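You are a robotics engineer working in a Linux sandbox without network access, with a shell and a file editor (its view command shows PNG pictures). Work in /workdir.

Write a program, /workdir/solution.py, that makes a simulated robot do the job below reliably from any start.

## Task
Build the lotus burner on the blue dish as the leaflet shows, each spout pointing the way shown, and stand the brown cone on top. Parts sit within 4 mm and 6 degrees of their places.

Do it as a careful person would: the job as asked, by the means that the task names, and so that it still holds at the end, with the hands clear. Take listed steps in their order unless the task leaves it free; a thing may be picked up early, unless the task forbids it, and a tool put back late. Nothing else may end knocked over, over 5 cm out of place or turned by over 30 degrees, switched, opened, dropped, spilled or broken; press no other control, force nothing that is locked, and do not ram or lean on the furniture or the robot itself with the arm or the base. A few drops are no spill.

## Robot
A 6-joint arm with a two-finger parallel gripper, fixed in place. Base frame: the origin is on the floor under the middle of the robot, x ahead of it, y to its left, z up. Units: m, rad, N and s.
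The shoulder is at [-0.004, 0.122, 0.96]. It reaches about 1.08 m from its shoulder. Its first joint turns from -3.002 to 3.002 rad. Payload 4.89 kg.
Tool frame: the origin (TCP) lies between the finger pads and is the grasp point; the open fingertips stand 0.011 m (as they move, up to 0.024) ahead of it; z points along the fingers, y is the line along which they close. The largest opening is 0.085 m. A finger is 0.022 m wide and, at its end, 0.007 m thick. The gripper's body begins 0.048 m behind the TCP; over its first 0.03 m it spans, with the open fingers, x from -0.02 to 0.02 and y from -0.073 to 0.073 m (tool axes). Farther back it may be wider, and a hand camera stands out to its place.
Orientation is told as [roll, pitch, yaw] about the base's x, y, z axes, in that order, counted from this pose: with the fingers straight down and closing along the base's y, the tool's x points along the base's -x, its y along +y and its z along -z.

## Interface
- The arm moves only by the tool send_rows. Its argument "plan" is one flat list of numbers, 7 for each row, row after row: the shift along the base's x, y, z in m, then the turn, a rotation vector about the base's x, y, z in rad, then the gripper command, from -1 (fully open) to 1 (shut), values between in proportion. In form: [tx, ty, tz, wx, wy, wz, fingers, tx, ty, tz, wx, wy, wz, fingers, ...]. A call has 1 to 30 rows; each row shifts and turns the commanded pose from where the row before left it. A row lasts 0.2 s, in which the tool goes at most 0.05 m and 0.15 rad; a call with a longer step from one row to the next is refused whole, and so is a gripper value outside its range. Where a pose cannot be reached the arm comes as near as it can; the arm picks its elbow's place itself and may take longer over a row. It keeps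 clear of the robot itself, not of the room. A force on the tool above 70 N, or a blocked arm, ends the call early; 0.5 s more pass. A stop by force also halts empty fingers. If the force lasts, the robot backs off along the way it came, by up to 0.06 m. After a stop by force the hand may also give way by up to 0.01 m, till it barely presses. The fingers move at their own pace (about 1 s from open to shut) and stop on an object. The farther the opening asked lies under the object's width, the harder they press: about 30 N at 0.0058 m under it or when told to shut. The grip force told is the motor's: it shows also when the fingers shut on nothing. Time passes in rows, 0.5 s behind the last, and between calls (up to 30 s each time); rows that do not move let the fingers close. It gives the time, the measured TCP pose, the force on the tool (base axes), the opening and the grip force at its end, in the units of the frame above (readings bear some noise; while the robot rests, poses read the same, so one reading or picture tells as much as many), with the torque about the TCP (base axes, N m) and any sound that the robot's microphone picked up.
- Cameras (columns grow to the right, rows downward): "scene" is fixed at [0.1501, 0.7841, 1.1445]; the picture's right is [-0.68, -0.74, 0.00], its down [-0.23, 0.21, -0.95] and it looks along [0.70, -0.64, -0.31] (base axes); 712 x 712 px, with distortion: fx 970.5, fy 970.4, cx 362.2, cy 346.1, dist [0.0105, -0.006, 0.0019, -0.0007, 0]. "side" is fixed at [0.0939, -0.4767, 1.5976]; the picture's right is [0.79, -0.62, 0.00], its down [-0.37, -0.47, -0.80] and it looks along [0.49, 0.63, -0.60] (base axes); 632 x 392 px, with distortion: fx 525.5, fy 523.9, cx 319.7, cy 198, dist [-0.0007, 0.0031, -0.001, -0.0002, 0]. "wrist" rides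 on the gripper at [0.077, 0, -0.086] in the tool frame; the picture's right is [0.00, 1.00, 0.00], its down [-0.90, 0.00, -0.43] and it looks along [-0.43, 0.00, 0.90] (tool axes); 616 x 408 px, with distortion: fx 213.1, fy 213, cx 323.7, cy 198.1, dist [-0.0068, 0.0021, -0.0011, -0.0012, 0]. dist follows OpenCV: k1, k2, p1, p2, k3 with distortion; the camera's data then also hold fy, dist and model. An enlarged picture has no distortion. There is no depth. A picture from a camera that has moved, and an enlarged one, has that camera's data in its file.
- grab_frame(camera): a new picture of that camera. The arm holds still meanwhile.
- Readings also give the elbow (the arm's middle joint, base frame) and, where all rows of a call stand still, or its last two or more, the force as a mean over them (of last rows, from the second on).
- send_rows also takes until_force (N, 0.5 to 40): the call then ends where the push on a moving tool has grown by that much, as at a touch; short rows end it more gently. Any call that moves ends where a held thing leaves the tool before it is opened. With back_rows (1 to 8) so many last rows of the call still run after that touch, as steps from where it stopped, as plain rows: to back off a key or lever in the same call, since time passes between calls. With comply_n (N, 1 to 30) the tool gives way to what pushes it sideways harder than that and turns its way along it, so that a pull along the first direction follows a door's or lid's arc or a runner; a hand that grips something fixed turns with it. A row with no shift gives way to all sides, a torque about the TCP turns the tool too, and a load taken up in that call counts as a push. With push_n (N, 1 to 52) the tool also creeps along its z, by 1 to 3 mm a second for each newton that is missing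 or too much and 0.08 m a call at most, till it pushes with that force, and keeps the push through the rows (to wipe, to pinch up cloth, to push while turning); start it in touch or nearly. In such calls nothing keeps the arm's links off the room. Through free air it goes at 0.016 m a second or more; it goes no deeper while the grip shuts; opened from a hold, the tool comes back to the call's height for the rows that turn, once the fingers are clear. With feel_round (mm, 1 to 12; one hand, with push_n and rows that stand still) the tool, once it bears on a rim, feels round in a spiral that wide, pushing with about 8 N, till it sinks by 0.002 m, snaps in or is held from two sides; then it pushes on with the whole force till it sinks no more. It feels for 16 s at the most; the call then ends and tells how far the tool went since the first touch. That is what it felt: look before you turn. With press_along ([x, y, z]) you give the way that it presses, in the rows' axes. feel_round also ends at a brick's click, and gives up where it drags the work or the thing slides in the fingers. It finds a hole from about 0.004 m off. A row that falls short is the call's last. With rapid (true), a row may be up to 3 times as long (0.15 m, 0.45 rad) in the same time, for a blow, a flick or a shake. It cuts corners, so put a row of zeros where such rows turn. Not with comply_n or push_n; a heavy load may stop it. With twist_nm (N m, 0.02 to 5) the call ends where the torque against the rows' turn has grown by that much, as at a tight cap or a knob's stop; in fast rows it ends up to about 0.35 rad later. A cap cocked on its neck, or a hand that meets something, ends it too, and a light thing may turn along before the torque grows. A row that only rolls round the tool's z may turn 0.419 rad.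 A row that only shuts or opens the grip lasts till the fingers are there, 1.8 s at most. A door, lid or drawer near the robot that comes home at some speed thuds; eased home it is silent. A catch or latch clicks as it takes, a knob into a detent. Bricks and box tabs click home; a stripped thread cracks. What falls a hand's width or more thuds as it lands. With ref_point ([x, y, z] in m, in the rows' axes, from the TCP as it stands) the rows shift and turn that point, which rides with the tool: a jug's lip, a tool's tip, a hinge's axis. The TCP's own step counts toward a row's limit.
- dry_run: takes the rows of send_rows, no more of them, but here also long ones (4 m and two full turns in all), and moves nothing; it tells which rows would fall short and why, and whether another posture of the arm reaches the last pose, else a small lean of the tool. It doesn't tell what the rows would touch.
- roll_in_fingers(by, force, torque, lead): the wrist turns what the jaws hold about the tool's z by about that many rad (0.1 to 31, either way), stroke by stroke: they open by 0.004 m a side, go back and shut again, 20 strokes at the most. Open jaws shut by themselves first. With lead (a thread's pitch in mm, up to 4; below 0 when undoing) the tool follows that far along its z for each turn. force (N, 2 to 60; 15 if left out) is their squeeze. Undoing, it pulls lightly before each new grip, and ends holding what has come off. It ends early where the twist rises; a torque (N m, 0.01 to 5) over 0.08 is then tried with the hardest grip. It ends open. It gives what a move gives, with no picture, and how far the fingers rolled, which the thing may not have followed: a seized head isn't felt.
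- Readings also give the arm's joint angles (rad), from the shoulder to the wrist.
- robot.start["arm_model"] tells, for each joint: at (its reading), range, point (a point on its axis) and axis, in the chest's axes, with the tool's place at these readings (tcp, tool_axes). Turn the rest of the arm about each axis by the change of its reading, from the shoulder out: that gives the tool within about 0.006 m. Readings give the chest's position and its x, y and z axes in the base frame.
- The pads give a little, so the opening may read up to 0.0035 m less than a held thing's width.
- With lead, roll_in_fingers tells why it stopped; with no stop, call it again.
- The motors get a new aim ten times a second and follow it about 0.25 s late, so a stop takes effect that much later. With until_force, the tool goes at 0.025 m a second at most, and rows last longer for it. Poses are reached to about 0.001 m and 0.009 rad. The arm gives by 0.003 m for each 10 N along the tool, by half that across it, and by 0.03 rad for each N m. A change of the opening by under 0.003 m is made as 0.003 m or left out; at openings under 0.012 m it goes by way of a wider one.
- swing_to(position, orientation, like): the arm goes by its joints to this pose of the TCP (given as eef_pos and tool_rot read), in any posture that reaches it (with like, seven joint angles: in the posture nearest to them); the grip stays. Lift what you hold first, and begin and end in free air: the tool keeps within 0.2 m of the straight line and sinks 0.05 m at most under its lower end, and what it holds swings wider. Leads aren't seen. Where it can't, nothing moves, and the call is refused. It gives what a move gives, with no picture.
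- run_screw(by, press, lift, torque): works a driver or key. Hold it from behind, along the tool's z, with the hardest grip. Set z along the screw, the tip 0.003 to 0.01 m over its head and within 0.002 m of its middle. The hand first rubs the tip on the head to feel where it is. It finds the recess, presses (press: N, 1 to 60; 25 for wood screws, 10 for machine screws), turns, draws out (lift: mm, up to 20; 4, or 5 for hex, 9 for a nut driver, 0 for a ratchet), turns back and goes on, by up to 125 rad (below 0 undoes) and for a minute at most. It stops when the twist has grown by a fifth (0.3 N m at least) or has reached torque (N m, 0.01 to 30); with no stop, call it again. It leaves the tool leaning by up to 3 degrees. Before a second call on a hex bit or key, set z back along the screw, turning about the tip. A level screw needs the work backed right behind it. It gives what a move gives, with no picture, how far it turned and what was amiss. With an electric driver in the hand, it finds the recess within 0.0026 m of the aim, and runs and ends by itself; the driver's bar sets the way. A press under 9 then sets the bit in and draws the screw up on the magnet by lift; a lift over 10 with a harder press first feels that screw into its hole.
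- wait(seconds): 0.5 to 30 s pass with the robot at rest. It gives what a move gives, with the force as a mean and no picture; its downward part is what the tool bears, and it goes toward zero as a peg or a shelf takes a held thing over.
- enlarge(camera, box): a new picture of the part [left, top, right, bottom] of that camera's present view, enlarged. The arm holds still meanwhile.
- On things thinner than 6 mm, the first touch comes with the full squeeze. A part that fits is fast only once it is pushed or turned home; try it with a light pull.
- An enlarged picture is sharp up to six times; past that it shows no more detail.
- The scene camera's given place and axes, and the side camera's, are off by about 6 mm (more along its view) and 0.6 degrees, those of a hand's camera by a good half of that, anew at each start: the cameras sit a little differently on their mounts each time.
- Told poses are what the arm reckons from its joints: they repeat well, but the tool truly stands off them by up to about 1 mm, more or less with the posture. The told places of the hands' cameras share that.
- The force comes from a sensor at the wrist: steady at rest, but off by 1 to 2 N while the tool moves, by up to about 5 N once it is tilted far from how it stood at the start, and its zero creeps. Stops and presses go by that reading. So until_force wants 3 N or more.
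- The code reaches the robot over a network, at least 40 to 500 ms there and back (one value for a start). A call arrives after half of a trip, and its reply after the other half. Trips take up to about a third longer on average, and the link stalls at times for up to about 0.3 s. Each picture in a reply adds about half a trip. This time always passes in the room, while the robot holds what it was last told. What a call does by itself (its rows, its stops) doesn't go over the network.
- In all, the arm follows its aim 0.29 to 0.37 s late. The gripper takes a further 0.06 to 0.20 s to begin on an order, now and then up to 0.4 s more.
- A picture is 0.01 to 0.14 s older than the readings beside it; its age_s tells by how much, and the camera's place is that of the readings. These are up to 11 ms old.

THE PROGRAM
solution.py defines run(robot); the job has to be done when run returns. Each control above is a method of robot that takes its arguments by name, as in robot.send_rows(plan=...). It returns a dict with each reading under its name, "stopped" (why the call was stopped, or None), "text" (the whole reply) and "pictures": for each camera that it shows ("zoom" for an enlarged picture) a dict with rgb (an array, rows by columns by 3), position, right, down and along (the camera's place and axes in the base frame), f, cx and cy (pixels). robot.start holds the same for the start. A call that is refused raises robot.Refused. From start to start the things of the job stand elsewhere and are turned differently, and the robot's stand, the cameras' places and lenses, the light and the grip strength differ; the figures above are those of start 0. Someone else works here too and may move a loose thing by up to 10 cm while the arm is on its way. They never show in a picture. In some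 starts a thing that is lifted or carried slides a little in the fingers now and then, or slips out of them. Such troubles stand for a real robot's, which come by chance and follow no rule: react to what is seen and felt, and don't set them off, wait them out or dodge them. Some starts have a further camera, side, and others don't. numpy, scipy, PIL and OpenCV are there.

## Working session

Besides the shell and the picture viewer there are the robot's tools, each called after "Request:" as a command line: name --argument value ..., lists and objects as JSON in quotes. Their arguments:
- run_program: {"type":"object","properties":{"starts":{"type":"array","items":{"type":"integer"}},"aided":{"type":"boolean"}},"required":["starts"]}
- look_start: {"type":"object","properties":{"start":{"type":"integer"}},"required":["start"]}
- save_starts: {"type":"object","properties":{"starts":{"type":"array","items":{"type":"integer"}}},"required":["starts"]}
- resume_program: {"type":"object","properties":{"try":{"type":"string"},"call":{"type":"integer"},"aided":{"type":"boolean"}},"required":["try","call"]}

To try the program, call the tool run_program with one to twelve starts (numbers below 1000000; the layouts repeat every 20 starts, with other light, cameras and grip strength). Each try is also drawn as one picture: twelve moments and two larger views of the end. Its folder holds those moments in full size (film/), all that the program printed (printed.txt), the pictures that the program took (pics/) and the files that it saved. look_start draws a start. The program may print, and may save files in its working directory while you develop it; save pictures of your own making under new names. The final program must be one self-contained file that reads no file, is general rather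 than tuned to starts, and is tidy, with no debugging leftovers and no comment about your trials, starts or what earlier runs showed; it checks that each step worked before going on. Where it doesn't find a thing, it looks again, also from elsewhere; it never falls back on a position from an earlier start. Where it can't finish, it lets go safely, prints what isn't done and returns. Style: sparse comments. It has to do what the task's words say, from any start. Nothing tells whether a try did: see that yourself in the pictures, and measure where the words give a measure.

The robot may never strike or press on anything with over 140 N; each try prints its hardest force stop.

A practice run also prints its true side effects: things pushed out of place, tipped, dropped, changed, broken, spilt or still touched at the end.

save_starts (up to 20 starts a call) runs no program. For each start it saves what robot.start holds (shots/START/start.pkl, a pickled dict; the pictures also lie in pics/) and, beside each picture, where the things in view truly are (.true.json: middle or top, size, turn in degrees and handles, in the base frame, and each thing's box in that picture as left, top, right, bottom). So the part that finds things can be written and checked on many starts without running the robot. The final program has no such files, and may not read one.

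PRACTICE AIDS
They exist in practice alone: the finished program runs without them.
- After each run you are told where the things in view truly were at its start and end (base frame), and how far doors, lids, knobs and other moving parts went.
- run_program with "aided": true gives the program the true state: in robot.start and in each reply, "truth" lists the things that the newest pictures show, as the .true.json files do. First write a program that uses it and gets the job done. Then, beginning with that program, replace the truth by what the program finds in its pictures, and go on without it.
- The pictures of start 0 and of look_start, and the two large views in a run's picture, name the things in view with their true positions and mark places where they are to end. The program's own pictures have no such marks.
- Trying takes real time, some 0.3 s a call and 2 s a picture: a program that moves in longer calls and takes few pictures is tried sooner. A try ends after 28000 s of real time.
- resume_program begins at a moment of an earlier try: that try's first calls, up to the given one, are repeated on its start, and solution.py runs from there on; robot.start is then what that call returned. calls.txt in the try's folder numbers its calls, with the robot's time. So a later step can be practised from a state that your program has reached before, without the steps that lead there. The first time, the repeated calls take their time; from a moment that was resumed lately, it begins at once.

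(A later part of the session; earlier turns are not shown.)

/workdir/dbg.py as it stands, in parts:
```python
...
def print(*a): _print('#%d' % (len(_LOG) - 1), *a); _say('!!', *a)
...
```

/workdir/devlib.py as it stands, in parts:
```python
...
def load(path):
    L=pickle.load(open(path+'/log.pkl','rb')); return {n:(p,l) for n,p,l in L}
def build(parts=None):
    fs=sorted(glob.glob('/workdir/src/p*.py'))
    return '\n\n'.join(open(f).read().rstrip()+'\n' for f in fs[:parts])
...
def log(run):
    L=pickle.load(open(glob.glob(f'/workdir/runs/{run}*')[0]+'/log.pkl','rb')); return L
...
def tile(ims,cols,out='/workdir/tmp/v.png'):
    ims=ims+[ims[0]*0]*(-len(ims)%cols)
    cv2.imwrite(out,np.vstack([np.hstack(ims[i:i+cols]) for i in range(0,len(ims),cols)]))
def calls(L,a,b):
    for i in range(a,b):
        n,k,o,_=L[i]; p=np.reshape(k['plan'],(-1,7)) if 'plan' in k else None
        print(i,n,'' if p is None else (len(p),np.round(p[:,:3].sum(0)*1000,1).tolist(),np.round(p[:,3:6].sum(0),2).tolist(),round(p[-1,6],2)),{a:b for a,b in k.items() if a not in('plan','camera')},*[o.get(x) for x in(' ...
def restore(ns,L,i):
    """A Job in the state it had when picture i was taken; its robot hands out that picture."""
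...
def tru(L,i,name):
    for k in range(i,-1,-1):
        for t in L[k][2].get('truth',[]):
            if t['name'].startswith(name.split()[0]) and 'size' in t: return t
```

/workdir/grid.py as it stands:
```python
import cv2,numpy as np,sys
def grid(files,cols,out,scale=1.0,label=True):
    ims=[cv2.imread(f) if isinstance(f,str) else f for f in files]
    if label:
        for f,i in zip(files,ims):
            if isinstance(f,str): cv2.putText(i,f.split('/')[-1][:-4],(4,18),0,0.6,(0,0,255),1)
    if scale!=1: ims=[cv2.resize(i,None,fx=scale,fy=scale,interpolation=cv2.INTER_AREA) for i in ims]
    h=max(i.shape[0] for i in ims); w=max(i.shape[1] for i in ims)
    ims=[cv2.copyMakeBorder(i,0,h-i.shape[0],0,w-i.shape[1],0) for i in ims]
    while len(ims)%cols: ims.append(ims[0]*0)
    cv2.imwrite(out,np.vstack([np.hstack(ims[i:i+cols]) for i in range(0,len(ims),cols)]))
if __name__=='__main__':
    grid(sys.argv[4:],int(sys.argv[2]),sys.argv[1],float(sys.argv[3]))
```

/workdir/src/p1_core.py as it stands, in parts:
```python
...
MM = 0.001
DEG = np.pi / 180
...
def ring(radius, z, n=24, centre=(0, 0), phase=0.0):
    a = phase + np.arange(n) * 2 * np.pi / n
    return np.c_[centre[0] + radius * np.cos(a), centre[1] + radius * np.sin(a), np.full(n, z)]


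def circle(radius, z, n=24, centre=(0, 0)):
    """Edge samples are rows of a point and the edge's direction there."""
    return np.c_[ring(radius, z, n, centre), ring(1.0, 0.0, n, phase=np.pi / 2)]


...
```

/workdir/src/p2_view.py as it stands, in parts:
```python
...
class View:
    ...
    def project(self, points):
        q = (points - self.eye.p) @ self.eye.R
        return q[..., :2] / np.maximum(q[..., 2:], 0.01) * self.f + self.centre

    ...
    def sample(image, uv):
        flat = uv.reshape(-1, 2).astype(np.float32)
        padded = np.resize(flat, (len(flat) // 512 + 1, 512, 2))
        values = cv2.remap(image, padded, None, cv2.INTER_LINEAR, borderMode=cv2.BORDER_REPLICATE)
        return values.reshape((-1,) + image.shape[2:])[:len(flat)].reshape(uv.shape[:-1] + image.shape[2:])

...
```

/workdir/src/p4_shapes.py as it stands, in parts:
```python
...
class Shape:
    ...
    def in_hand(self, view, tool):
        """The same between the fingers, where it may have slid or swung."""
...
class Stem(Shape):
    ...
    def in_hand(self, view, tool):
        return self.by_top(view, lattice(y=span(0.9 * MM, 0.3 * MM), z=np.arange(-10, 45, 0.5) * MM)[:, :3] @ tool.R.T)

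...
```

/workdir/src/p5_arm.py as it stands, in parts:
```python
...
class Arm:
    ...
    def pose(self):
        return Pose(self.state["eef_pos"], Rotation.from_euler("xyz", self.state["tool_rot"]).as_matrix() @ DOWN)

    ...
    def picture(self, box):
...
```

Request:
run_program --starts '[113,114,115,116,117,118,119,120]' --aided true

```text
start 113: the program ran to its end; ended at 453 s after 272 calls; force stops 0; side effects: none; picture: runs/008_start113/film.png
truly, at the start (base frame, m): short brass stem middle [0.649, 0.12, 0.763], turned -154.0 degrees; green leaf bowl middle [0.642, -0.179, 0.755], turned 57.0 degrees; medium brass stem middle [0.727, 0.256, 0.781], turned 88.0 degrees; yellow leaf bowl middle [0.616, 0.23, 0.755], turned -128.0 degrees; long brass stem middle [0.772, 0.254, 0.799], turned 88.0 degrees; pink leaf bowl middle [0.789, -0.097, 0.755], turned -113.0 degrees; brown smoke-fall cone middle [0.612, -0.011, 0.761], turned 62.0 degrees
truly, at the end (base frame, m): short brass stem middle [0.745, 0.086, 0.772], turned -157.0 degrees; green leaf bowl middle [0.74, 0.088, 0.796], turned 160.0 degrees; medium brass stem middle [0.784, 0.059, 0.79], turned 86.0 degrees; yellow leaf bowl middle [0.779, 0.062, 0.832], turned 145.0 degrees; long brass stem middle [0.79, 0.105, 0.808], turned 76.0 degrees; pink leaf bowl middle [0.79, 0.1, 0.868], turned -98.0 degrees; brown smoke-fall cone middle [0.79, 0.106, 0.892], turned 61.0 degrees; blue pond dish middle [0.756, 0.09, 0.754], turned -92.0 degrees; burner leaflet middle [0.966, 0.082, 0.873], turned -92.0 degrees
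truly, parts that move: sampler box lid flap turns from 90 (shut) to 0 (open) degrees: 0 at the start, 0 to 0 on the way, 0 at the end; sampler box lid turns from 90 (shut) to 0 (open) degrees: 0 at the start, 0 to 0 on the way, 0 at the end; sampler box left lid wing turns from 90 (shut) to 0 (open) degrees: 0 at the start, 0 to 0 on the way, 0 at the end; sampler box right lid wing turns from 90 (shut) to 0 (open) degrees: 0 at the start, 0 to 0 on the way, 0 at the end; sampler box back wall turns from 90 (shut) to 0 (open) degrees: -0 at the start, -0 to -0 on the way, -0 at the end; sampler box right back ear turns from 90 (shut) to 0 (open) degrees: 0 at the start, 0 to 0 on the way, 0 at the end; sampler box left back ear turns from 90 (shut) to 0 (open) degrees: 0 at the start, 0 to 0 on the way, 0 at the end
#272 TRUE sho 0.9, med 0.1, lon 1.0, gre 0.5/-0, yel 0.5/1, pin 0.3/0, bro 0.6
#272 cpu 29 calls 273

start 114: the program ran to its end; ended at 476 s after 304 calls; force stops 0; side effects: none; picture: runs/008_start114/film.png
truly, at the start (base frame, m): short brass stem middle [0.493, 0.459, 0.763], turned 155.0 degrees; green leaf bowl middle [0.525, -0.005, 0.755], turned -26.0 degrees; medium brass stem middle [0.606, 0.433, 0.781], turned 95.0 degrees; yellow leaf bowl middle [0.795, 0.005, 0.755], turned -36.0 degrees; long brass stem middle [0.65, 0.437, 0.799], turned 95.0 degrees; pink leaf bowl middle [0.615, 0.118, 0.755], turned 120.0 degrees; brown smoke-fall cone middle [0.531, 0.17, 0.761], turned 166.0 degrees
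truly, at the end (base frame, m): short brass stem middle [0.645, 0.267, 0.772], turned 154.0 degrees; green leaf bowl middle [0.64, 0.268, 0.796], turned 167.0 degrees; medium brass stem middle [0.687, 0.244, 0.79], turned 90.0 degrees; yellow leaf bowl middle [0.682, 0.247, 0.832], turned 151.0 degrees; long brass stem middle [0.687, 0.291, 0.808], turned 106.0 degrees; pink leaf bowl middle [0.687, 0.285, 0.868], turned -88.0 degrees; brown smoke-fall cone middle [0.687, 0.291, 0.892], turned 166.0 degrees; blue pond dish middle [0.655, 0.272, 0.754], turned -85.0 degrees; burner leaflet middle [0.852, 0.289, 0.873], turned -85.0 degrees
truly, parts that move: sampler box lid flap turns from 90 (shut) to 0 (open) degrees: 0 at the start, 0 to 0 on the way, 0 at the end; sampler box left lid wing turns from 90 (shut) to 0 (open) degrees: 0 at the start, 0 to 0 on the way, 0 at the end; sampler box lid turns from 90 (shut) to 0 (open) degrees: 0 at the start, 0 to 0 on the way, 0 at the end; sampler box right lid wing turns from 90 (shut) to 0 (open) degrees: 0 at the start, 0 to 0 on the way, 0 at the end; sampler box back wall turns from 90 (shut) to 0 (open) degrees: -0 at the start, -0 to -0 on the way, -0 at the end; sampler box left back ear turns from 90 (shut) to 0 (open) degrees: 0 at the start, 0 to 0 on the way, 0 at the end; sampler box right back ear turns from 90 (shut) to 0 (open) degrees: 0 at the start, 0 to 0 on the way, 0 at the end; sampler box left side turns from 90 (shut) to 0 (open) degrees: 0 at the start, 0 to 0 on the way, 0 at the end
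#106 hold long stem True [ 0.  -0.9 23.5] [ 0.  0. -0.]
#144 hold green bowl True [-0.14 -0.21  0.51] [-0.15 -0.09 -4.17]
#175 the yellow bowl is not between the fingers
#217 hold yellow bowl True [-0.77  0.29 10.87] [ 0.25 -0.07 -0.29]
#251 hold pink bowl True [-0.67 -0.06 -0.92] [-0.07  0.23 -4.31]
#257 hold pink bowl True [0.14 0.39 0.87] [-0.06  0.08 -3.85]
#304 TRUE sho 0.4, med 0.8, lon 1.0, gre 0.7/0, yel 0.9/-0, pin 0.9/3, bro 1.0
#304 cpu 36 calls 305

start 115: the program ran to its end; ended at 378 s after 270 calls; force stops 0; side effects: none; picture: runs/008_start115/film.png
truly, at the start (base frame, m): short brass stem middle [0.6, 0.082, 0.763], turned -170.0 degrees; green leaf bowl middle [0.5, 0.218, 0.755], turned -21.0 degrees; medium brass stem middle [0.617, 0.372, 0.781], turned 92.0 degrees; yellow leaf bowl middle [0.543, 0.008, 0.755], turned -58.0 degrees; long brass stem middle [0.662, 0.373, 0.799], turned 92.0 degrees; pink leaf bowl middle [0.634, -0.032, 0.755], turned -47.0 degrees; brown smoke-fall cone middle [0.64, 0.324, 0.761], turned 132.0 degrees; sampler box lid flap middle [0.641, -0.166, 0.741], turned to 0.0 degrees (shut 90.0, open 0.0); sampler box left lid wing middle [0.543, -0.266, 0.741], turned to 0.0 degrees (shut 90.0, open 0.0); sampler box lid middle [0.644, -0.267, 0.741], turned to 0.0 degrees (shut 90.0, open 0.0); sampler box right lid wing middle [0.744, -0.261, 0.741], turned to 0.0 degrees (shut 90.0, open 0.0); sampler box left back ear middle [0.535, -0.376, 0.741], turned to 0.0 degrees (shut 90.0, open 0.0); sampler box back wall middle [0.646, -0.373, 0.741], turned to -0.0 degrees (shut 90.0, open 0.0); blue pond dish middle [0.656, 0.208, 0.754], turned -88.0 degrees; sampler box right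 back ear middle [0.757, -0.371, 0.741], turned to 0.0 degrees (shut 90.0, open 0.0)
truly, at the end (base frame, m): short brass stem middle [0.646, 0.204, 0.772], turned -168.0 degrees; green leaf bowl middle [0.641, 0.205, 0.796], turned 164.0 degrees; medium brass stem middle [0.686, 0.179, 0.79], turned 93.0 degrees; yellow leaf bowl middle [0.681, 0.182, 0.832], turned 148.0 degrees; long brass stem middle [0.69, 0.226, 0.808], turned 93.0 degrees; pink leaf bowl middle [0.689, 0.221, 0.868], turned -94.0 degrees; brown smoke-fall cone middle [0.689, 0.225, 0.892], turned 133.0 degrees; blue pond dish middle [0.656, 0.208, 0.754], turned -88.0 degrees; burner leaflet middle [0.864, 0.213, 0.873], turned -89.0 degrees
truly, parts that move: sampler box lid flap turns from 90 (shut) to 0 (open) degrees: 0 at the start, 0 to 0 on the way, 0 at the end; sampler box left lid wing turns from 90 (shut) to 0 (open) degrees: 0 at the start, 0 to 0 on the way, 0 at the end; sampler box lid turns from 90 (shut) to 0 (open) degrees: 0 at the start, 0 to 0 on the way, 0 at the end; sampler box right lid wing turns from 90 (shut) to 0 (open) degrees: 0 at the start, 0 to 0 on the way, 0 at the end; sampler box left back ear turns from 90 (shut) to 0 (open) degrees: 0 at the start, 0 to 0 on the way, 0 at the end; sampler box back wall turns from 90 (shut) to 0 (open) degrees: -0 at the start, -0 to -0 on the way, -0 at the end; sampler box right back ear turns from 90 (shut) to 0 (open) degrees: 0 at the start, 0 to 0 on the way, 0 at the end
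#270 TRUE sho 0.4, med 0.0, lon 0.6, gre 0.7/0, yel 0.2/-0, pin 0.8/0, bro 1.2
#270 cpu 30 calls 271

start 116: the program ran to its end; ended at 382 s after 274 calls; force stops 0; side effects: none; picture: runs/008_start116/film.png
truly, at the start (base frame, m): short brass stem middle [0.506, 0.404, 0.763], turned 95.0 degrees; green leaf bowl middle [0.652, -0.011, 0.755], turned 106.0 degrees; medium brass stem middle [0.64, 0.408, 0.781], turned 93.0 degrees; yellow leaf bowl middle [0.615, 0.096, 0.755], turned -96.0 degrees; long brass stem middle [0.685, 0.41, 0.799], turned 93.0 degrees; pink leaf bowl middle [0.745, 0.101, 0.755], turned -109.0 degrees; brown smoke-fall cone middle [0.531, 0.353, 0.761], turned 17.0 degrees; sampler box lid flap middle [0.682, -0.129, 0.741], turned to 0.0 degrees (shut 90.0, open 0.0); blue pond dish middle [0.685, 0.245, 0.754], turned -87.0 degrees; sampler box left lid wing middle [0.587, -0.233, 0.741], turned to 0.0 degrees (shut 90.0, open 0.0); sampler box lid middle [0.688, -0.23, 0.741], turned to 0.0 degrees (shut 90.0, open 0.0); burner leaflet middle [0.894, 0.233, 0.873], turned -86.0 degrees
truly, at the end (base frame, m): short brass stem middle [0.675, 0.241, 0.772], turned 94.0 degrees; green leaf bowl middle [0.67, 0.242, 0.796], turned 166.0 degrees; medium brass stem middle [0.716, 0.217, 0.79], turned 76.0 degrees; yellow leaf bowl middle [0.711, 0.219, 0.832], turned 150.0 degrees; long brass stem middle [0.718, 0.264, 0.808], turned 107.0 degrees; pink leaf bowl middle [0.717, 0.259, 0.868], turned -93.0 degrees; brown smoke-fall cone middle [0.717, 0.265, 0.892], turned 14.0 degrees; blue pond dish middle [0.685, 0.245, 0.754], turned -87.0 degrees; burner leaflet middle [0.894, 0.233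, 0.873], turned -86.0 degrees
truly, parts that move: sampler box lid flap turns from 90 (shut) to 0 (open) degrees: 0 at the start, 0 to 0 on the way, 0 at the end; sampler box left lid wing turns from 90 (shut) to 0 (open) degrees: 0 at the start, 0 to 0 on the way, 0 at the end; sampler box lid turns from 90 (shut) to 0 (open) degrees: 0 at the start, 0 to 0 on the way, 0 at the end; sampler box right lid wing turns from 90 (shut) to 0 (open) degrees: 0 at the start, 0 to 0 on the way, 0 at the end; sampler box back wall turns from 90 (shut) to 0 (open) degrees: -0 at the start, -0 to -0 on the way, -0 at the end; sampler box left back ear turns from 90 (shut) to 0 (open) degrees: 0 at the start, 0 to 0 on the way, 0 at the end; sampler box right back ear turns from 90 (shut) to 0 (open) degrees: 0 at the start, 0 to 0 on the way, 0 at the end
#151 hold green bowl True [ 0.12 -0.2   0.01] [0.05 0.11 5.18]
#224 hold pink bowl True [-0.21 -0.11 -0.04] [-0.03  0.25 -4.66]
#274 TRUE sho 0.6, med 0.6, lon 0.3, gre 0.6/1, yel 0.9/1, pin 1.4/0, bro 1.6
#274 cpu 30 calls 275

start 117: the program ran to its end; ended at 373 s after 258 calls; force stops 0; side effects: none; picture: runs/008_start117/film.png
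truly, at the start (base frame, m): short brass stem middle [0.567, 0.167, 0.763], turned 171.0 degrees; green leaf bowl middle [0.637, 0.048, 0.755], turned 5.0 degrees; medium brass stem middle [0.692, 0.356, 0.781], turned 88.0 degrees; yellow leaf bowl middle [0.611, -0.053, 0.755], turned 23.0 degrees; long brass stem middle [0.736, 0.355, 0.799], turned 88.0 degrees; pink leaf bowl middle [0.737, -0.031, 0.755], turned -12.0 degrees; brown smoke-fall cone middle [0.752, 0.308, 0.761], turned -28.0 degrees; blue pond dish middle [0.72, 0.19, 0.754], turned -92.0 degrees
truly, at the end (base frame, m): short brass stem middle [0.71, 0.186, 0.772], turned 169.0 degrees; green leaf bowl middle [0.705, 0.188, 0.796], turned 160.0 degrees; medium brass stem middle [0.748, 0.159, 0.79], turned 68.0 degrees; yellow leaf bowl middle [0.743, 0.163, 0.832], turned 144.0 degrees; long brass stem middle [0.755, 0.206, 0.808], turned 96.0 degrees; pink leaf bowl middle [0.754, 0.2, 0.868], turned -98.0 degrees; brown smoke-fall cone middle [0.755, 0.206, 0.892], turned -30.0 degrees; blue pond dish middle [0.72, 0.19, 0.754], turned -92.0 degrees; burner leaflet middle [0.922, 0.116, 0.873], turned -93.0 degrees
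truly, parts that move: sampler box lid flap turns from 90 (shut) to 0 (open) degrees: 0 at the start, 0 to 0 on the way, 0 at the end; sampler box lid turns from 90 (shut) to 0 (open) degrees: 0 at the start, 0 to 0 on the way, 0 at the end; sampler box left lid wing turns from 90 (shut) to 0 (open) degrees: 0 at the start, 0 to 0 on the way, 0 at the end; sampler box right lid wing turns from 90 (shut) to 0 (open) degrees: 0 at the start, 0 to 0 on the way, 0 at the end; sampler box back wall turns from 90 (shut) to 0 (open) degrees: -0 at the start, -0 to -0 on the way, -0 at the end; sampler box right back ear turns from 90 (shut) to 0 (open) degrees: 0 at the start, 0 to 0 on the way, 0 at the end; sampler box left back ear turns from 90 (shut) to 0 (open) degrees: 0 at the start, 0 to 0 on the way, 0 at the end
#210 hold pink bowl True [-0.4  -0.11 -0.16] [ 0.04  0.44 -4.48]
#258 TRUE sho 0.4, med 0.1, lon 0.5, gre 0.9/-0, yel 0.5/-0, pin 0.3/0, bro 0.5
#258 cpu 29 calls 259

start 118: the program ran to its end; ended at 363 s after 289 calls; force stops 0; side effects: none; picture: runs/008_start118/film.png
truly, at the start (base frame, m): short brass stem middle [0.732, 0.295, 0.763], turned 1.0 degrees; green leaf bowl middle [0.708, -0.096, 0.755], turned 167.0 degrees; medium brass stem middle [0.749, 0.349, 0.781], turned 90.0 degrees; yellow leaf bowl middle [0.714, 0.021, 0.755], turned 93.0 degrees; long brass stem middle [0.794, 0.35, 0.799], turned 90.0 degrees; pink leaf bowl middle [0.649, 0.12, 0.755], turned 157.0 degrees; brown smoke-fall cone middle [0.655, 0.231, 0.761], turned 119.0 degrees; sampler box left lid wing middle [0.661, -0.287, 0.741], turned to 0.0 degrees (shut 90.0, open 0.0); sampler box lid flap middle [0.762, -0.188,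 0.741], turned to 0.0 degrees (shut 90.0, open 0.0)
truly, at the end (base frame, m): short brass stem middle [0.775, 0.181, 0.772], turned 0.0 degrees; green leaf bowl middle [0.769, 0.182, 0.796], turned 163.0 degrees; medium brass stem middle [0.813, 0.155, 0.79], turned 89.0 degrees; yellow leaf bowl middle [0.809, 0.158, 0.832], turned 147.0 degrees; long brass stem middle [0.819, 0.202, 0.808], turned 71.0 degrees; pink leaf bowl middle [0.818, 0.196, 0.868], turned -96.0 degrees; brown smoke-fall cone middle [0.819, 0.201, 0.892], turned 115.0 degrees; blue pond dish middle [0.785, 0.185, 0.754], turned -90.0 degrees; burner leaflet middle [0.995, 0.186, 0.873], turned -90.0 degrees
truly, parts that move: sampler box left lid wing turns from 90 (shut) to 0 (open) degrees: 0 at the start, 0 to 0 on the way, 0 at the end; sampler box lid flap turns from 90 (shut) to 0 (open) degrees: 0 at the start, 0 to 0 on the way, 0 at the end; sampler box lid turns from 90 (shut) to 0 (open) degrees: 0 at the start, 0 to 0 on the way, 0 at the end; sampler box right lid wing turns from 90 (shut) to 0 (open) degrees: 0 at the start, 0 to 0 on the way, 0 at the end; sampler box back wall turns from 90 (shut) to 0 (open) degrees: -0 at the start, -0 to -0 on the way, -0 at the end; sampler box left back ear turns from 90 (shut) to 0 (open) degrees: 0 at the start, 0 to 0 on the way, 0 at the end; sampler box right back ear turns from 90 (shut) to 0 (open) degrees: 0 at the start, 0 to 0 on the way, 0 at the end
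#289 TRUE sho 0.0, med 1.0, lon 0.0, gre 0.9/1, yel 0.3/1, pin 0.4/0, bro 1.0
#289 cpu 31 calls 290

start 119: the program ran to its end; ended at 413 s after 281 calls; force stops 0; side effects: none; picture: runs/008_start119/film.png
truly, at the start (base frame, m): short brass stem middle [0.659, 0.378, 0.763], turned 115.0 degrees; green leaf bowl middle [0.897, -0.028, 0.755], turned -105.0 degrees; medium brass stem middle [0.762, 0.437, 0.781], turned 89.0 degrees; yellow leaf bowl middle [0.615, 0.317, 0.755], turned -105.0 degrees; long brass stem middle [0.807, 0.437, 0.799], turned 89.0 degrees; pink leaf bowl middle [0.702, 0.082, 0.755], turned 45.0 degrees; brown smoke-fall cone middle [0.789, 0.393, 0.761], turned 56.0 degrees; sampler box left lid wing middle [0.664, -0.198, 0.741], turned to 0.0 degrees (shut 90.0, open 0.0); sampler box left back ear middle [0.653, -0.308, 0.741], turned to 0.0 degrees (shut 90.0, open 0.0); sampler box lid middle [0.765, -0.202, 0.741], turned to 0.0 degrees (shut 90.0, open 0.0); sampler box lid flap middle [0.766, -0.101, 0.741], turned to 0.0 degrees (shut 90.0, open 0.0); sampler box back wall middle [0.764, -0.308, 0.741], turned to -0.0 degrees (shut 90.0, open 0.0); sampler box left side middle [0.652, -0.419, 0.741], turned to 0.0 degrees (shut 90.0, open 0.0); sampler box right lid wing middle [0.866, -0.2, 0.741], turned to 0.0 degrees (shut 90.0, open 0.0); sampler box middle [0.763, -0.42, 0.741], turned -1.0 degrees; sampler box right back ear middle [0.875, -0.31, 0.741], turned to 0.0 degrees (shut 90.0, open 0.0)
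truly, at the end (base frame, m): short brass stem middle [0.785, 0.268, 0.772], turned 115.0 degrees; green leaf bowl middle [0.78, 0.27, 0.796], turned 162.0 degrees; medium brass stem middle [0.824, 0.242, 0.79], turned 89.0 degrees; yellow leaf bowl middle [0.82, 0.245, 0.832], turned 146.0 degrees; long brass stem middle [0.829, 0.288, 0.808], turned 44.0 degrees; pink leaf bowl middle [0.829, 0.283, 0.868], turned -96.0 degrees; brown smoke-fall cone middle [0.83, 0.289, 0.892], turned 56.0 degrees; blue pond dish middle [0.795, 0.272, 0.754], turned -91.0 degrees; burner leaflet middle [1.008, 0.263, 0.873], turned -90.0 degrees
truly, parts that move: sampler box left lid wing turns from 90 (shut) to 0 (open) degrees: 0 at the start, 0 to 0 on the way, 0 at the end; sampler box left back ear turns from 90 (shut) to 0 (open) degrees: 0 at the start, 0 to 0 on the way, 0 at the end; sampler box lid turns from 90 (shut) to 0 (open) degrees: 0 at the start, 0 to 0 on the way, 0 at the end; sampler box lid flap turns from 90 (shut) to 0 (open) degrees: 0 at the start, 0 to 0 on the way, 0 at the end; sampler box back wall turns from 90 (shut) to 0 (open) degrees: -0 at the start, -0 to -0 on the way, -0 at the end; sampler box left side turns from 90 (shut) to 0 (open) degrees: 0 at the start, 0 to 0 on the way, 0 at the end; sampler box right lid wing turns from 90 (shut) to 0 (open) degrees: 0 at the start, 0 to 0 on the way, 0 at the end; sampler box right back ear turns from 90 (shut) to 0 (open) degrees: 0 at the start, 0 to 0 on the way, 0 at the end
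#266 hold brown cone True [ 9.69  0.13 -2.91] [ 0.02 12.52  0.  ]
#270 hold brown cone True [-9.73 -0.23  3.18] [ -0.14 -12.6    0.01]
#281 TRUE sho 0.2, med 0.7, lon 0.5, gre 0.8/1, yel 1.5/1, pin 0.7/1, bro 0.9
#281 cpu 31 calls 282

start 120: the program ran to its end; ended at 417 s after 317 calls; force stops 0; side effects: none; picture: runs/008_start120/film.png
truly, at the start (base frame, m): short brass stem middle [0.741, 0.377, 0.763], turned -13.0 degrees; green leaf bowl middle [0.603, 0.093, 0.755], turned 48.0 degrees; medium brass stem middle [0.688, 0.421, 0.781], turned 91.0 degrees; yellow leaf bowl middle [0.776, 0.047, 0.755], turned 23.0 degrees; long brass stem middle [0.733, 0.422, 0.799], turned 91.0 degrees; pink leaf bowl middle [0.581, 0.299, 0.755], turned 59.0 degrees; brown smoke-fall cone middle [0.808, 0.447, 0.761], turned 93.0 degrees; sampler box left lid wing middle [0.608, -0.217, 0.741], turned to 0.0 degrees (shut 90.0, open 0.0); sampler box lid flap middle [0.708, -0.117, 0.741], turned to 0.0 degrees (shut 90.0, open 0.0); sampler box lid middle [0.709, -0.218, 0.741], turned to 0.0 degrees (shut 90.0, open 0.0); sampler box left back ear middle [0.6, -0.327, 0.741], turned to 0.0 degrees (shut 90.0, open 0.0)
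truly, at the end (base frame, m): short brass stem middle [0.716, 0.252, 0.772], turned -9.0 degrees; green leaf bowl middle [0.711, 0.254, 0.796], turned 163.0 degrees; medium brass stem middle [0.755, 0.227, 0.79], turned 105.0 degrees; yellow leaf bowl middle [0.75, 0.23, 0.832], turned 148.0 degrees; long brass stem middle [0.759, 0.274, 0.808], turned 102.0 degrees; pink leaf bowl middle [0.758, 0.269, 0.868], turned -96.0 degrees; brown smoke-fall cone middle [0.759, 0.274, 0.892], turned 98.0 degrees; blue pond dish middle [0.726, 0.256, 0.754], turned -89.0 degrees; burner leaflet middle [0.936, 0.26, 0.873], turned -89.0 degrees
truly, parts that move: sampler box left lid wing turns from 90 (shut) to 0 (open) degrees: 0 at the start, 0 to 0 on the way, 0 at the end; sampler box lid flap turns from 90 (shut) to 0 (open) degrees: 0 at the start, 0 to 0 on the way, 0 at the end; sampler box lid turns from 90 (shut) to 0 (open) degrees: 0 at the start, 0 to 0 on the way, 0 at the end; sampler box left back ear turns from 90 (shut) to 0 (open) degrees: 0 at the start, 0 to 0 on the way, 0 at the end; sampler box right lid wing turns from 90 (shut) to 0 (open) degrees: 0 at the start, 0 to 0 on the way, 0 at the end; sampler box back wall turns from 90 (shut) to 0 (open) degrees: -0 at the start, -0 to -0 on the way, -0 at the end; sampler box right back ear turns from 90 (shut) to 0 (open) degrees: 0 at the start, 0 to 0 on the way, 0 at the end
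#77 hold medium stem True [ 0.   0.3 36. ] [-0. -0.  0.]
#145 things have moved near the green bowl
#179 hold green bowl True [0.13 0.02 0.19] [-0.02 -0.03 -4.06]
#317 TRUE sho 0.2, med 0.7, lon 0.8, gre 0.8/0, yel 0.5/1, pin 1.8/-1, bro 0.8
#317 cpu 37 calls 318
```

```bash
cd /workdir && sed -n '/#9[0-9] /,/#26[0-9] /p' runs/008_start114/detail.txt | cut -c1-150; echo; sed -n '/#6[0-9] /,/#100 /p' runs/008_start120/detail.txt | head -16| cut -c1-150;  tail -12 runs/008_start119/detail.txt | cut -c1-150; python3 -c "
from devlib import *
calls(log('008_start114'),100,110);calls(log('008_start114'),208,220);calls(log('008_start120'),72,82)
" | cut -c1-190
```

```text
#91 grasp long stem yaw 25 room 14.0
#95   sight long stem True 0.86 0.67 [ 0.19 -0.12] 0.0 vs truth [-0.5 -0.4 -0.7] 
#101   sight long stem True 0.86 0.83 [0.22 0.09] 0.0 vs truth [-0.2 -0.4 -0.7] 
#106 !! hold long stem True [ 0.  -0.9 23.5] [ 0.  0. -0.]
#106   hold True 0.86 0.83 foot [ 0.  -0.9 23.5] rot [ 0.  0. -0.] w 0.0116 vs truth [-1.7 -1.1 -0.3] 
#108   hold True 0.86 0.83 foot [ 0.   0.3 -0.5] rot [ 0.  0. -0.] w 0.0116 vs truth [-1.7 -1.  -0.3] 
#111   dish True 0.95 [-0.1   0.21 -0.03]
#112   hold True 0.97 0.95 foot [ 0.  -0.3 -1.5] rot [0. 0. 0.] w 0.0116 vs truth [-0.9 -0.8  1.1] 
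#116   hold True 0.88 0.95 foot [0.  0.6 1.5] rot [-0.15 -0.    0.  ] w 0.0116 vs truth [-0.7 -0.2 -0.7] 
#120   feel False [ 0.17 -0.27  0.3 ] F [0.7, 0.4, 0.8]
#124   sight long stem True 0.88 0.6 [-0.75 -0.29] 0.0 vs truth [-0.8 -0.1 -0.4] 
#124 PLACED long stem [0.87 0.  ] t 187.5
#126 grasp green bowl yaw -175 room 9.0
#130   sight green bowl True 0.97 0.89 [0.91 0.5 ] -1.1 vs truth [ 0.7  0.3 -0.7] -0.5
#133   sight green bowl True 0.96 0.87 [-0.1   0.06] -0.0 vs truth [ 0.6  0.4 -0.7] -0.5
#138   hold True 0.94 0.78 foot [-0.22 -0.05  0.14] rot [-0.04 -0.79  0.1 ] w 0.0571 vs truth [ 0.1  0.2 -1.4] -0.6
#142   dish True 0.96 [ 0.13 -0.24  0.03]
#143   sight short stem True 0.81 0.91 [0.11 0.28] 0.0 vs truth [-0.5  0.3 -0.3] 
#144 !! hold green bowl True [-0.14 -0.21  0.51] [-0.15 -0.09 -4.17]
#144   hold True 0.95 0.85 foot [-0.14 -0.21  0.51] rot [-0.15 -0.09 -4.17] w 0.0568 vs truth [-0.8 -0.1 -1.6] -0.8
#153   hold True 0.95 0.83 foot [ 0.07 -0.29 -0.48] rot [-0.07  0.1   0.05] w 0.0568 vs truth [-1.4 -0.3 -1. ] -0.2
#156   feel False [ 0.1   0.   -0.79] F [-0.1, 0.0, 0.6]
#160   sight green bowl True 0.95 0.78 [-0.09  0.3 ] 0.0 vs truth [-1.3 -0.1 -1.1] -0.2
#160 PLACED green bowl [0.47 0.25] t 252.1
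#162 grasp yellow bowl yaw -60 room 3.1
#167   sight yellow bowl True 0.9 0.89 [-0.19  0.67] 8.5 vs truth [-0.3 -0.1 -0.7] -0.0
#167 grasp yellow bowl yaw -51 room 3.3
#172   sight yellow bowl True 0.91 0.89 [-0.1 -0.1] 0.0 vs truth [-0.4 -0.2 -0.7] -0.0
#175   sight yellow bowl False 0.39 0.14 [-11.46   0.77] -3.0 vs truth [ 94.6 -28.2  -0.7] -6.0
#175 !! the yellow bowl is not between the fingers
#189 survey [('yel', [695.0, 36.0]), ('pin', [617.0, 113.0]), ('bro', [530.0, 170.0])] ['leaflet', 'rack']
#191 grasp yellow bowl yaw 118 room 13.1
#195   sight yellow bowl True 0.97 0.87 [ 0.33 -0.23] 7.2 vs truth [ 0.3 -0.1 -0.7] 0.0
#195 grasp yellow bowl yaw -55 room 13.2
#200   sight yellow bowl True 0.91 0.85 [-0.57  0.51] -0.3 vs truth [-0.3  0.4 -0.7] -0.3
#203   sight yellow bowl True 0.89 0.76 [-0.14  0.06] 0.0 vs truth [-0.4  0.4 -0.7] -0.3
#211   hold True 0.88 0.74 foot [ 0.19 -0.43 -0.05] rot [-0.03 -0.03 -0.41] w 0.0503 vs truth [-0.   0.1 -0.8] 0.1
#215   dish True 0.93 [ 0.2  -0.21 -0.08]
#216   sight medium stem True 0.56 0.38 [1.15 0.51] 0.0 vs truth [-0.1  0.5 -0.4] 
#217 !! hold yellow bowl True [-0.77  0.29 10.87] [ 0.25 -0.07 -0.29]
#217   hold True 0.94 0.74 foot [-0.77  0.29 10.87] rot [ 0.25 -0.07 -0.29] w 0.0507 vs truth [-0.9  0.2 -1.7] -0.4
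#224   hold True 0.94 0.78 foot [ 0.36 -0.17 -0.28] rot [ 0.13 -0.23  0.37] w 0.0507 vs truth [-0.7 -0.4 -0.9] 0.1
#226   feel False [-0.13 -0.14 -0.83] F [-0.2, 0.1, 0.3]
#230   sight yellow bowl True 0.97 0.82 [-0.31 -0.25] -0.2 vs truth [-0.8  0.1 -1.2] -0.1
#230 PLACED yellow bowl [1.12 0.49] t 367.1
#232 grasp pink bowl yaw 105 room 17.2
#236   sight pink bowl True 0.95 0.89 [ 0.54 -0.13] 0.6 vs truth [-0.6  0.1 -0.7] 0.2
#239   sight pink bowl True 0.94 0.86 [-0.14  0.03] -0.3 vs truth [-0.7  0.2 -0.7] -0.1
#246   hold True 0.93 0.85 foot [ 0.08 -0.31  0.43] rot [-0.15 -0.46  0.07] w 0.0456 vs truth [-0.7  1.1 -1.1] -0.2
#249   dish True 0.92 [-0.13  0.62 -0.01]
#250   sight long stem True 0.65 0.45 [0.53 0.52] 0.0 vs truth [-0.1  0.3 -0.4] 
#251 !! hold pink bowl True [-0.67 -0.06 -0.92] [-0.07  0.23 -4.31]
#251   hold True 0.91 0.83 foot [-0.67 -0.06 -0.92] rot [-0.07  0.23 -4.31] w 0.0456 vs truth [-0.6 -0.5 -1.5] -0.6
#257 !! hold pink bowl True [0.14 0.39 0.87] [-0.06  0.08 -3.85]
#257   hold True 0.92 0.83 foot [0.14 0.39 0.87] rot [-0.06  0.08 -3.85] w 0.0452 vs truth [-0.4 -0.4 -0.8] -0.4
#259   feel False [ 0.25 -0.37  1.42] F [-0.1, -0.1, 0.5]
#263   sight pink bowl True 0.96 0.51 [-0.03  1.4 ] 2.6 vs truth [0.3 1.3 1.1] -0.1

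#61   sight short stem True 0.97 0.84 [-0.16  0.14] 0.0 vs truth [ 0.  -0.8 -0. ] 
#61 PLACED short stem [0.29 0.  ] t 78.2
#63 grasp medium stem yaw 155 room 13.8
#68   sight medium stem True 0.97 0.86 [0.48 0.45] 0.0 vs truth [ 0.1 -1.   0.3] 
#72   sight medium stem True 0.97 1.0 [0.15 0.07] 0.0 vs truth [ 0.3 -0.9  0.3] 
#77 !! hold medium stem True [ 0.   0.3 36. ] [-0. -0.  0.]
#77   hold True 0.97 1.0 foot [ 0.   0.3 36. ] rot [-0. -0.  0.] w 0.0115 vs truth [ 0.1 -0.6  0.4] 
#79   hold True 0.97 1.0 foot [-0.   0.3 -0. ] rot [-0.  0.  0.] w 0.0115 vs truth [ 0.3 -1.3 -0. ] 
#83   dish True 0.98 [-0.16 -0.57  0.12]
#84   hold True 1.0 0.98 foot [ 0.  -0.3 -0.5] rot [ 0. -0.  0.] w 0.0115 vs truth [-0.3 -1.3  0.8] 
#93   hold True 0.94 0.98 foot [-0.  0. -0.] rot [ 0. -0.  0.] w 0.0115 vs truth [ 0.7 -1.7  0.7] 
#97   feel False [-0.12 -0.46  0.61] F [0.5, 0.2, 0.3]
#101   sight medium stem True 0.94 0.95 [0.6  0.19] 0.0 vs truth [ 0.3 -1.3  0.9] 
#101 PLACED medium stem [0.82 0.  ] t 125.5
#103 grasp long stem yaw 155 room 14.0
#107   sight long stem True 0.94 0.81 [0.47 0.08] 0.0 vs truth [ 0.1 -1.5  0.3] 
#259   sight pink bowl True 0.97 0.84 [ 0.01 -0.35] 0.5 vs truth [ 0.8  0.1 -0.2] 0.8
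#260   hold True 0.99 0.79 foot [-0.17 -0.12 -0.18] rot [-0.06 -0.01 -0.  ] w 0.0179 vs truth [0.1 0.1 1. ] 
#266 !! hold brown cone True [ 9.69  0.13 -2.91] [ 0.02 12.52  0.  ]
#266   hold True 0.99 0.69 foot [ 9.69  0.13 -2.91] rot [ 0.02 12.52  0.  ] w 0.0179 vs truth [1.  5.2 3.6] 
#268   feel False [ 0.13 -0.24  7.96] F [-0.5, 0.1, 0.6]
#270 !! hold brown cone True [-9.73 -0.23  3.18] [ -0.14 -12.6    0.01]
#270   hold True 0.98 0.75 foot [-9.73 -0.23  3.18] rot [ -0.14 -12.6    0.01] w 0.0179 vs truth [0.1 0.5 1.5] 
#274   feel False [0.45 0.53 1.69] F [-0.4, 0.0, 0.5]
#278   sight brown cone True 0.94 0.63 [-0.36 -0.74] 0.0 vs truth [ 0.5 -0.1  1.5] 
#278 PLACED brown cone [1.47 0.  ] t 407.1
#281 !! TRUE sho 0.2, med 0.7, lon 0.5, gre 0.8/1, yel 1.5/1, pin 0.7/1, bro 0.9
#281 !! cpu 31 calls 282
100 send_rows (22, [0.3, 0.5, -63.9], [0.0, 0.0, 0.0], np.float64(0.34)) {'until_force': 4} 153.1 [0.65, 0.4366, 0.8396] [0.1, -0.2, 0.5] 0.0275 0.0 None
101 enlarge  {'box': [296, 167, 356, 315]} None
102 send_rows (1, [-0.2, 0.0, 0.0], [-0.0, 0.0, -0.0], np.float64(0.34)) {} 154.6 [0.65, 0.4366, 0.8397] [0.0, -0.1, 0.2] 0.0275 0.1 None
103 send_rows (1, [0.0, 0.0, 0.0], [0.0, 0.0, 0.0], np.float64(1.0)) {} 156.1 [0.65, 0.4366, 0.8397] [0.1, 0.3, 0.7] 0.0119 20.9 None
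104 send_rows (1, [0.0, 0.0, 0.0], [0.0, 0.0, 0.0], np.float64(1.0)) {} 157.2 [0.65, 0.4366, 0.8397] [0.2, 0.1, 0.3] 0.0119 20.5 None
105 send_rows (5, [0.0, 0.0, 36.0], [0.0, 0.0, 0.0], np.float64(1.0)) {} 159.2 [0.6494, 0.4362, 0.8756] [0.3, 0.0, -0.9] 0.0116 21.2 None
106 enlarge  {'box': [303, 166, 363, 309]} None
107 send_rows (3, [0.0, 0.0, 23.6], [0.0, 0.0, 0.0], np.float64(1.0)) {} 161.2 [0.6495, 0.4361, 0.8991] [0.2, 0.2, -0.4] 0.0116 20.7 None
108 enlarge  {'box': [305, 160, 365, 272]} None
109 send_rows (2, [0.0, 0.0, 79.9], [0.0, 0.0, 0.0], np.float64(1.0)) {} 163.1 [0.6497, 0.4366, 0.9795] [0.3, -0.2, -0.4] 0.0116 20.9 None
208 send_rows (1, [0.0, 0.0, 0.0], [0.0, 0.0, 0.0], np.float64(1.0)) {} 330.4 [0.6938, 0.0364, 0.7743] [-0.1, 0.2, 0.0] 0.0503 20.5 None
209 send_rows (1, [0.0, 0.0, 0.0], [0.0, 0.0, 0.0], np.float64(1.0)) {} 331.5 [0.6938, 0.0364, 0.7743] [-0.2, 0.4, 0.0] 0.0503 20.6 None
210 send_rows (5, [0.0, 0.0, 36.0], [0.0, 0.0, 0.0], np.float64(1.0)) {} 333.4 [0.694, 0.0364, 0.8101] [-0.3, 0.5, -1.1] 0.0503 20.0 None
211 enlarge  {'box': [266, 178, 384, 311]} None
212 send_rows (4, [0.0, 0.0, 128.4], [0.0, 0.0, 0.0], np.float64(1.0)) {} 336.8 [0.6935, 0.0367, 0.9389] [-0.2, -0.4, -0.8] 0.0507 20.7 None
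213 send_rows (23, [-34.3, 243.7, -0.4], [0.01, 0.01, 3.17], np.float64(1.0)) {} 342.4 [0.66, 0.2802, 0.9381] [-0.3, 0.1, -0.3] 0.0507 20.9 None
214 send_rows (1, [-0.8, 0.2, -11.6], [-0.0, 0.0, 0.0], np.float64(1.0)) {} 343.6 [0.6589, 0.2799, 0.9271] [0.5, 0.4, 0.0] 0.0507 20.4 None
215 enlarge  {'box': [277, 108, 383, 212]} None
216 enlarge  {'box': [304, 113, 364, 173]} None
217 enlarge  {'box': [265, 178, 383, 311]} None
218 send_rows (1, [0.0, 0.0, 22.3], [0.0, 0.0, 0.0], np.float64(1.0)) {} 347.4 [0.6589, 0.2801, 0.9495] [0.0, 0.0, -1.1] 0.0507 20.7 None
219 send_rows (2, [28.6, -36.2, -0.1], [0.0, 0.0, -0.01], np.float64(1.0)) {} 348.6 [0.6873, 0.2442, 0.9488] [0.0, 0.1, -0.2] 0.0507 21.1 None
72 enlarge  {'box': [294, 182, 355, 311]} None
73 send_rows (1, [-0.0, -0.2, 0.0], [-0.0, 0.0, -0.0], np.float64(0.34)) {} 93.4 [0.6883, 0.4203, 0.8044] [-0.4, 0.3, 0.8] 0.0285 0.0 None
74 send_rows (1, [0.0, 0.0, 0.0], [0.0, 0.0, 0.0], np.float64(1.0)) {} 94.7 [0.6883, 0.4203, 0.8044] [-0.2, 0.2, 0.8] 0.012 35.6 None
75 send_rows (1, [0.0, 0.0, 0.0], [0.0, 0.0, 0.0], np.float64(1.0)) {} 95.7 [0.6883, 0.4203, 0.8044] [-0.3, 0.2, 0.8] 0.012 36.1 None
76 send_rows (5, [0.0, 0.0, 36.0], [0.0, 0.0, 0.0], np.float64(1.0)) {} 97.5 [0.6881, 0.4203, 0.8405] [0.0, 0.0, -0.1] 0.0115 35.3 None
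77 enlarge  {'box': [300, 179, 360, 304]} None
78 send_rows (5, [0.0, 0.0, 35.9], [0.0, 0.0, 0.0], np.float64(1.0)) {} 99.3 [0.6885, 0.4198, 0.8761] [-0.5, 0.4, -0.7] 0.0115 35.9 None
79 enlarge  {'box': [306, 167, 366, 255]} None
80 send_rows (2, [0.0, 0.0, 56.0], [0.0, 0.0, 0.0], np.float64(1.0)) {} 100.8 [0.6885, 0.4196, 0.9324] [0.0, 0.1, -0.6] 0.0115 35.9 None
81 send_rows (5, [26.0, -175.2, -0.3], [-0.0, 0.0, 0.02], np.float64(1.0)) {} 102.5 [0.7145, 0.2447, 0.9319] [-0.3, 0.5, -0.3] 0.0115 36.0 None
```

```bash
cd /workdir && cat > t11.py <<'EOF'
from devlib import *
exec(build())
import glob
rows={}
for d in sorted(glob.glob('runs/008*')):
    L=pickle.load(open(d+'/log.pkl','rb')); seq={}
    for i,(n,k,o,p) in enumerate(L):
        s=o.get('snap')
        if s and 'measure_hold' in s['by']:
            name=[n for n,t in s['things'].items() if t[1]][0]
            if 'bowl' not in name: continue
            st=[L[k][2] for k in range(i) if 'eef_pos' in L[k][2]][-1]
            t=tru(L,i,name); rel=(t['yaw']-st['tool_rot'][2]/DEG+180)%360-180
            seq.setdefault(name,[]).append('%.1f(%.1f)'%(rel,st['width']*1000))
    for n,v in seq.items(): rows.setdefault(n,[]).append(' '.join(v))
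for n,v in rows.items():
    print(n); print('\n'.join('   '+x for x in v))
import json
for s in range(20):
    T={}
    for f in glob.glob(f'shots/{s}/pics/*.true.json'):
        J=json.load(open(f)); 
        for t in (J if isinstance(J,list) else J.get('things',[])): T[t['name']]=t
    if s==0: print(list(T), T['burner leaflet'])
EOF
python3 t11.py
```

```text
green bowl
   166.2(58.1) 165.8(58.1) 165.8(58.1)
   149.0(57.1) 153.3(56.8) 152.7(56.8)
   165.1(58.1) 165.3(58.1) 165.3(58.1)
   163.7(57.7) 159.3(57.3) 159.1(57.3)
   161.4(57.7) 160.6(57.7) 161.0(57.7)
   165.3(57.7) 164.3(57.7) 164.8(57.7)
   165.0(58.0) 165.6(58.0) 165.6(58.0)
   169.5(57.5) 173.9(57.5) 174.0(57.5)
yellow bowl
   -151.4(51.2) -151.2(51.2) -151.2(51.2)
   25.3(50.3) 26.1(50.7) 25.2(50.7)
   -165.6(52.1) -165.5(52.1) -164.9(52.1)
   -155.1(50.7) -155.5(50.7) -155.0(50.7)
   30.4(51.3) 27.7(50.8) 28.4(50.8)
   -155.1(50.7) -155.3(50.7) -155.6(50.7)
   -145.6(51.6) -145.1(51.6) -145.3(51.6)
   25.1(50.8) 25.7(50.5) 26.1(50.5)
pink bowl
   -16.0(45.5) -15.3(45.5) -15.8(45.5)
   15.2(45.6) 20.0(45.6) 23.6(45.2)
   -15.7(45.5) -15.0(45.5) -15.0(45.5)
   14.7(45.5) 20.0(45.5) 19.9(45.5)
   13.1(46.1) 17.9(45.5) 18.5(45.5)
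   -165.4(45.5) -164.9(45.5) -165.6(45.5)
   14.9(45.6) 15.0(45.6) 15.4(45.6)
   -165.1(45.5) -162.6(45.5) -162.5(45.5)Traceback (most recent call last):
  File "/workdir/t11.py", line 24, in <module>
    if s==0: print(list(T), T['burner leaflet'])
                            ~^^^^^^^^^^^^^^^^^^
KeyError: 'burner leaflet'
```

```bash
cd /workdir && cat > t12.py <<'EOF'
from devlib import *
exec(build())
ims=[]
for r in ('008_start113','008_start118'):
  L=log(r)
  for name in ('green bowl','yellow bowl','pink bowl'):
    i=[i for i,l in enumerate(L) if 'snap' in l[2] and l[2]['snap']['things'][name][1] and 'measure_hold' in l[2]['snap']['by']][1]
    j=restore(globals(),L,i); part=j.arm.held; v=j.arm.picture([0]*4); pose,ok=part.in_hand(v,j.arm.pose)
    # rectify the plane of the rim
    g=np.arange(-42,42,0.17)*MM; X,Y=np.meshgrid(g,g); P=pose(np.dstack([X,-Y,X*0+0.0295]))
    im=np.clip(v.sample(v.rgb,v.project(P))[:,:,::-1]*1.5,0,255).astype(np.uint8).copy()
    for n,c in ((12,(0,0,255)),(14,(255,0,0))):
        for p in ring(part.radius+1.5*MM,0,n): cv2.circle(im,(int((p[0]/MM+42)/0.17),int((42-p[1]/MM)/0.17)),2,c,-1)
    ims.append(im)
tile(ims,3)
EOF
python3 t12.py; python3 - <<'EOF'
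import json,glob
for s in (0,1,2,17):
  for f in sorted(glob.glob(f'/workdir/shots/{s}/pics/*.true.json'))[:2]:
    J=json.load(open(f)); 
    if s==0: print(type(J), list(J)[:3] if isinstance(J,dict) else J[0])
EOF
```

```text
<class 'dict'> ['time_s', 'things']
<class 'dict'> ['time_s', 'things']
```

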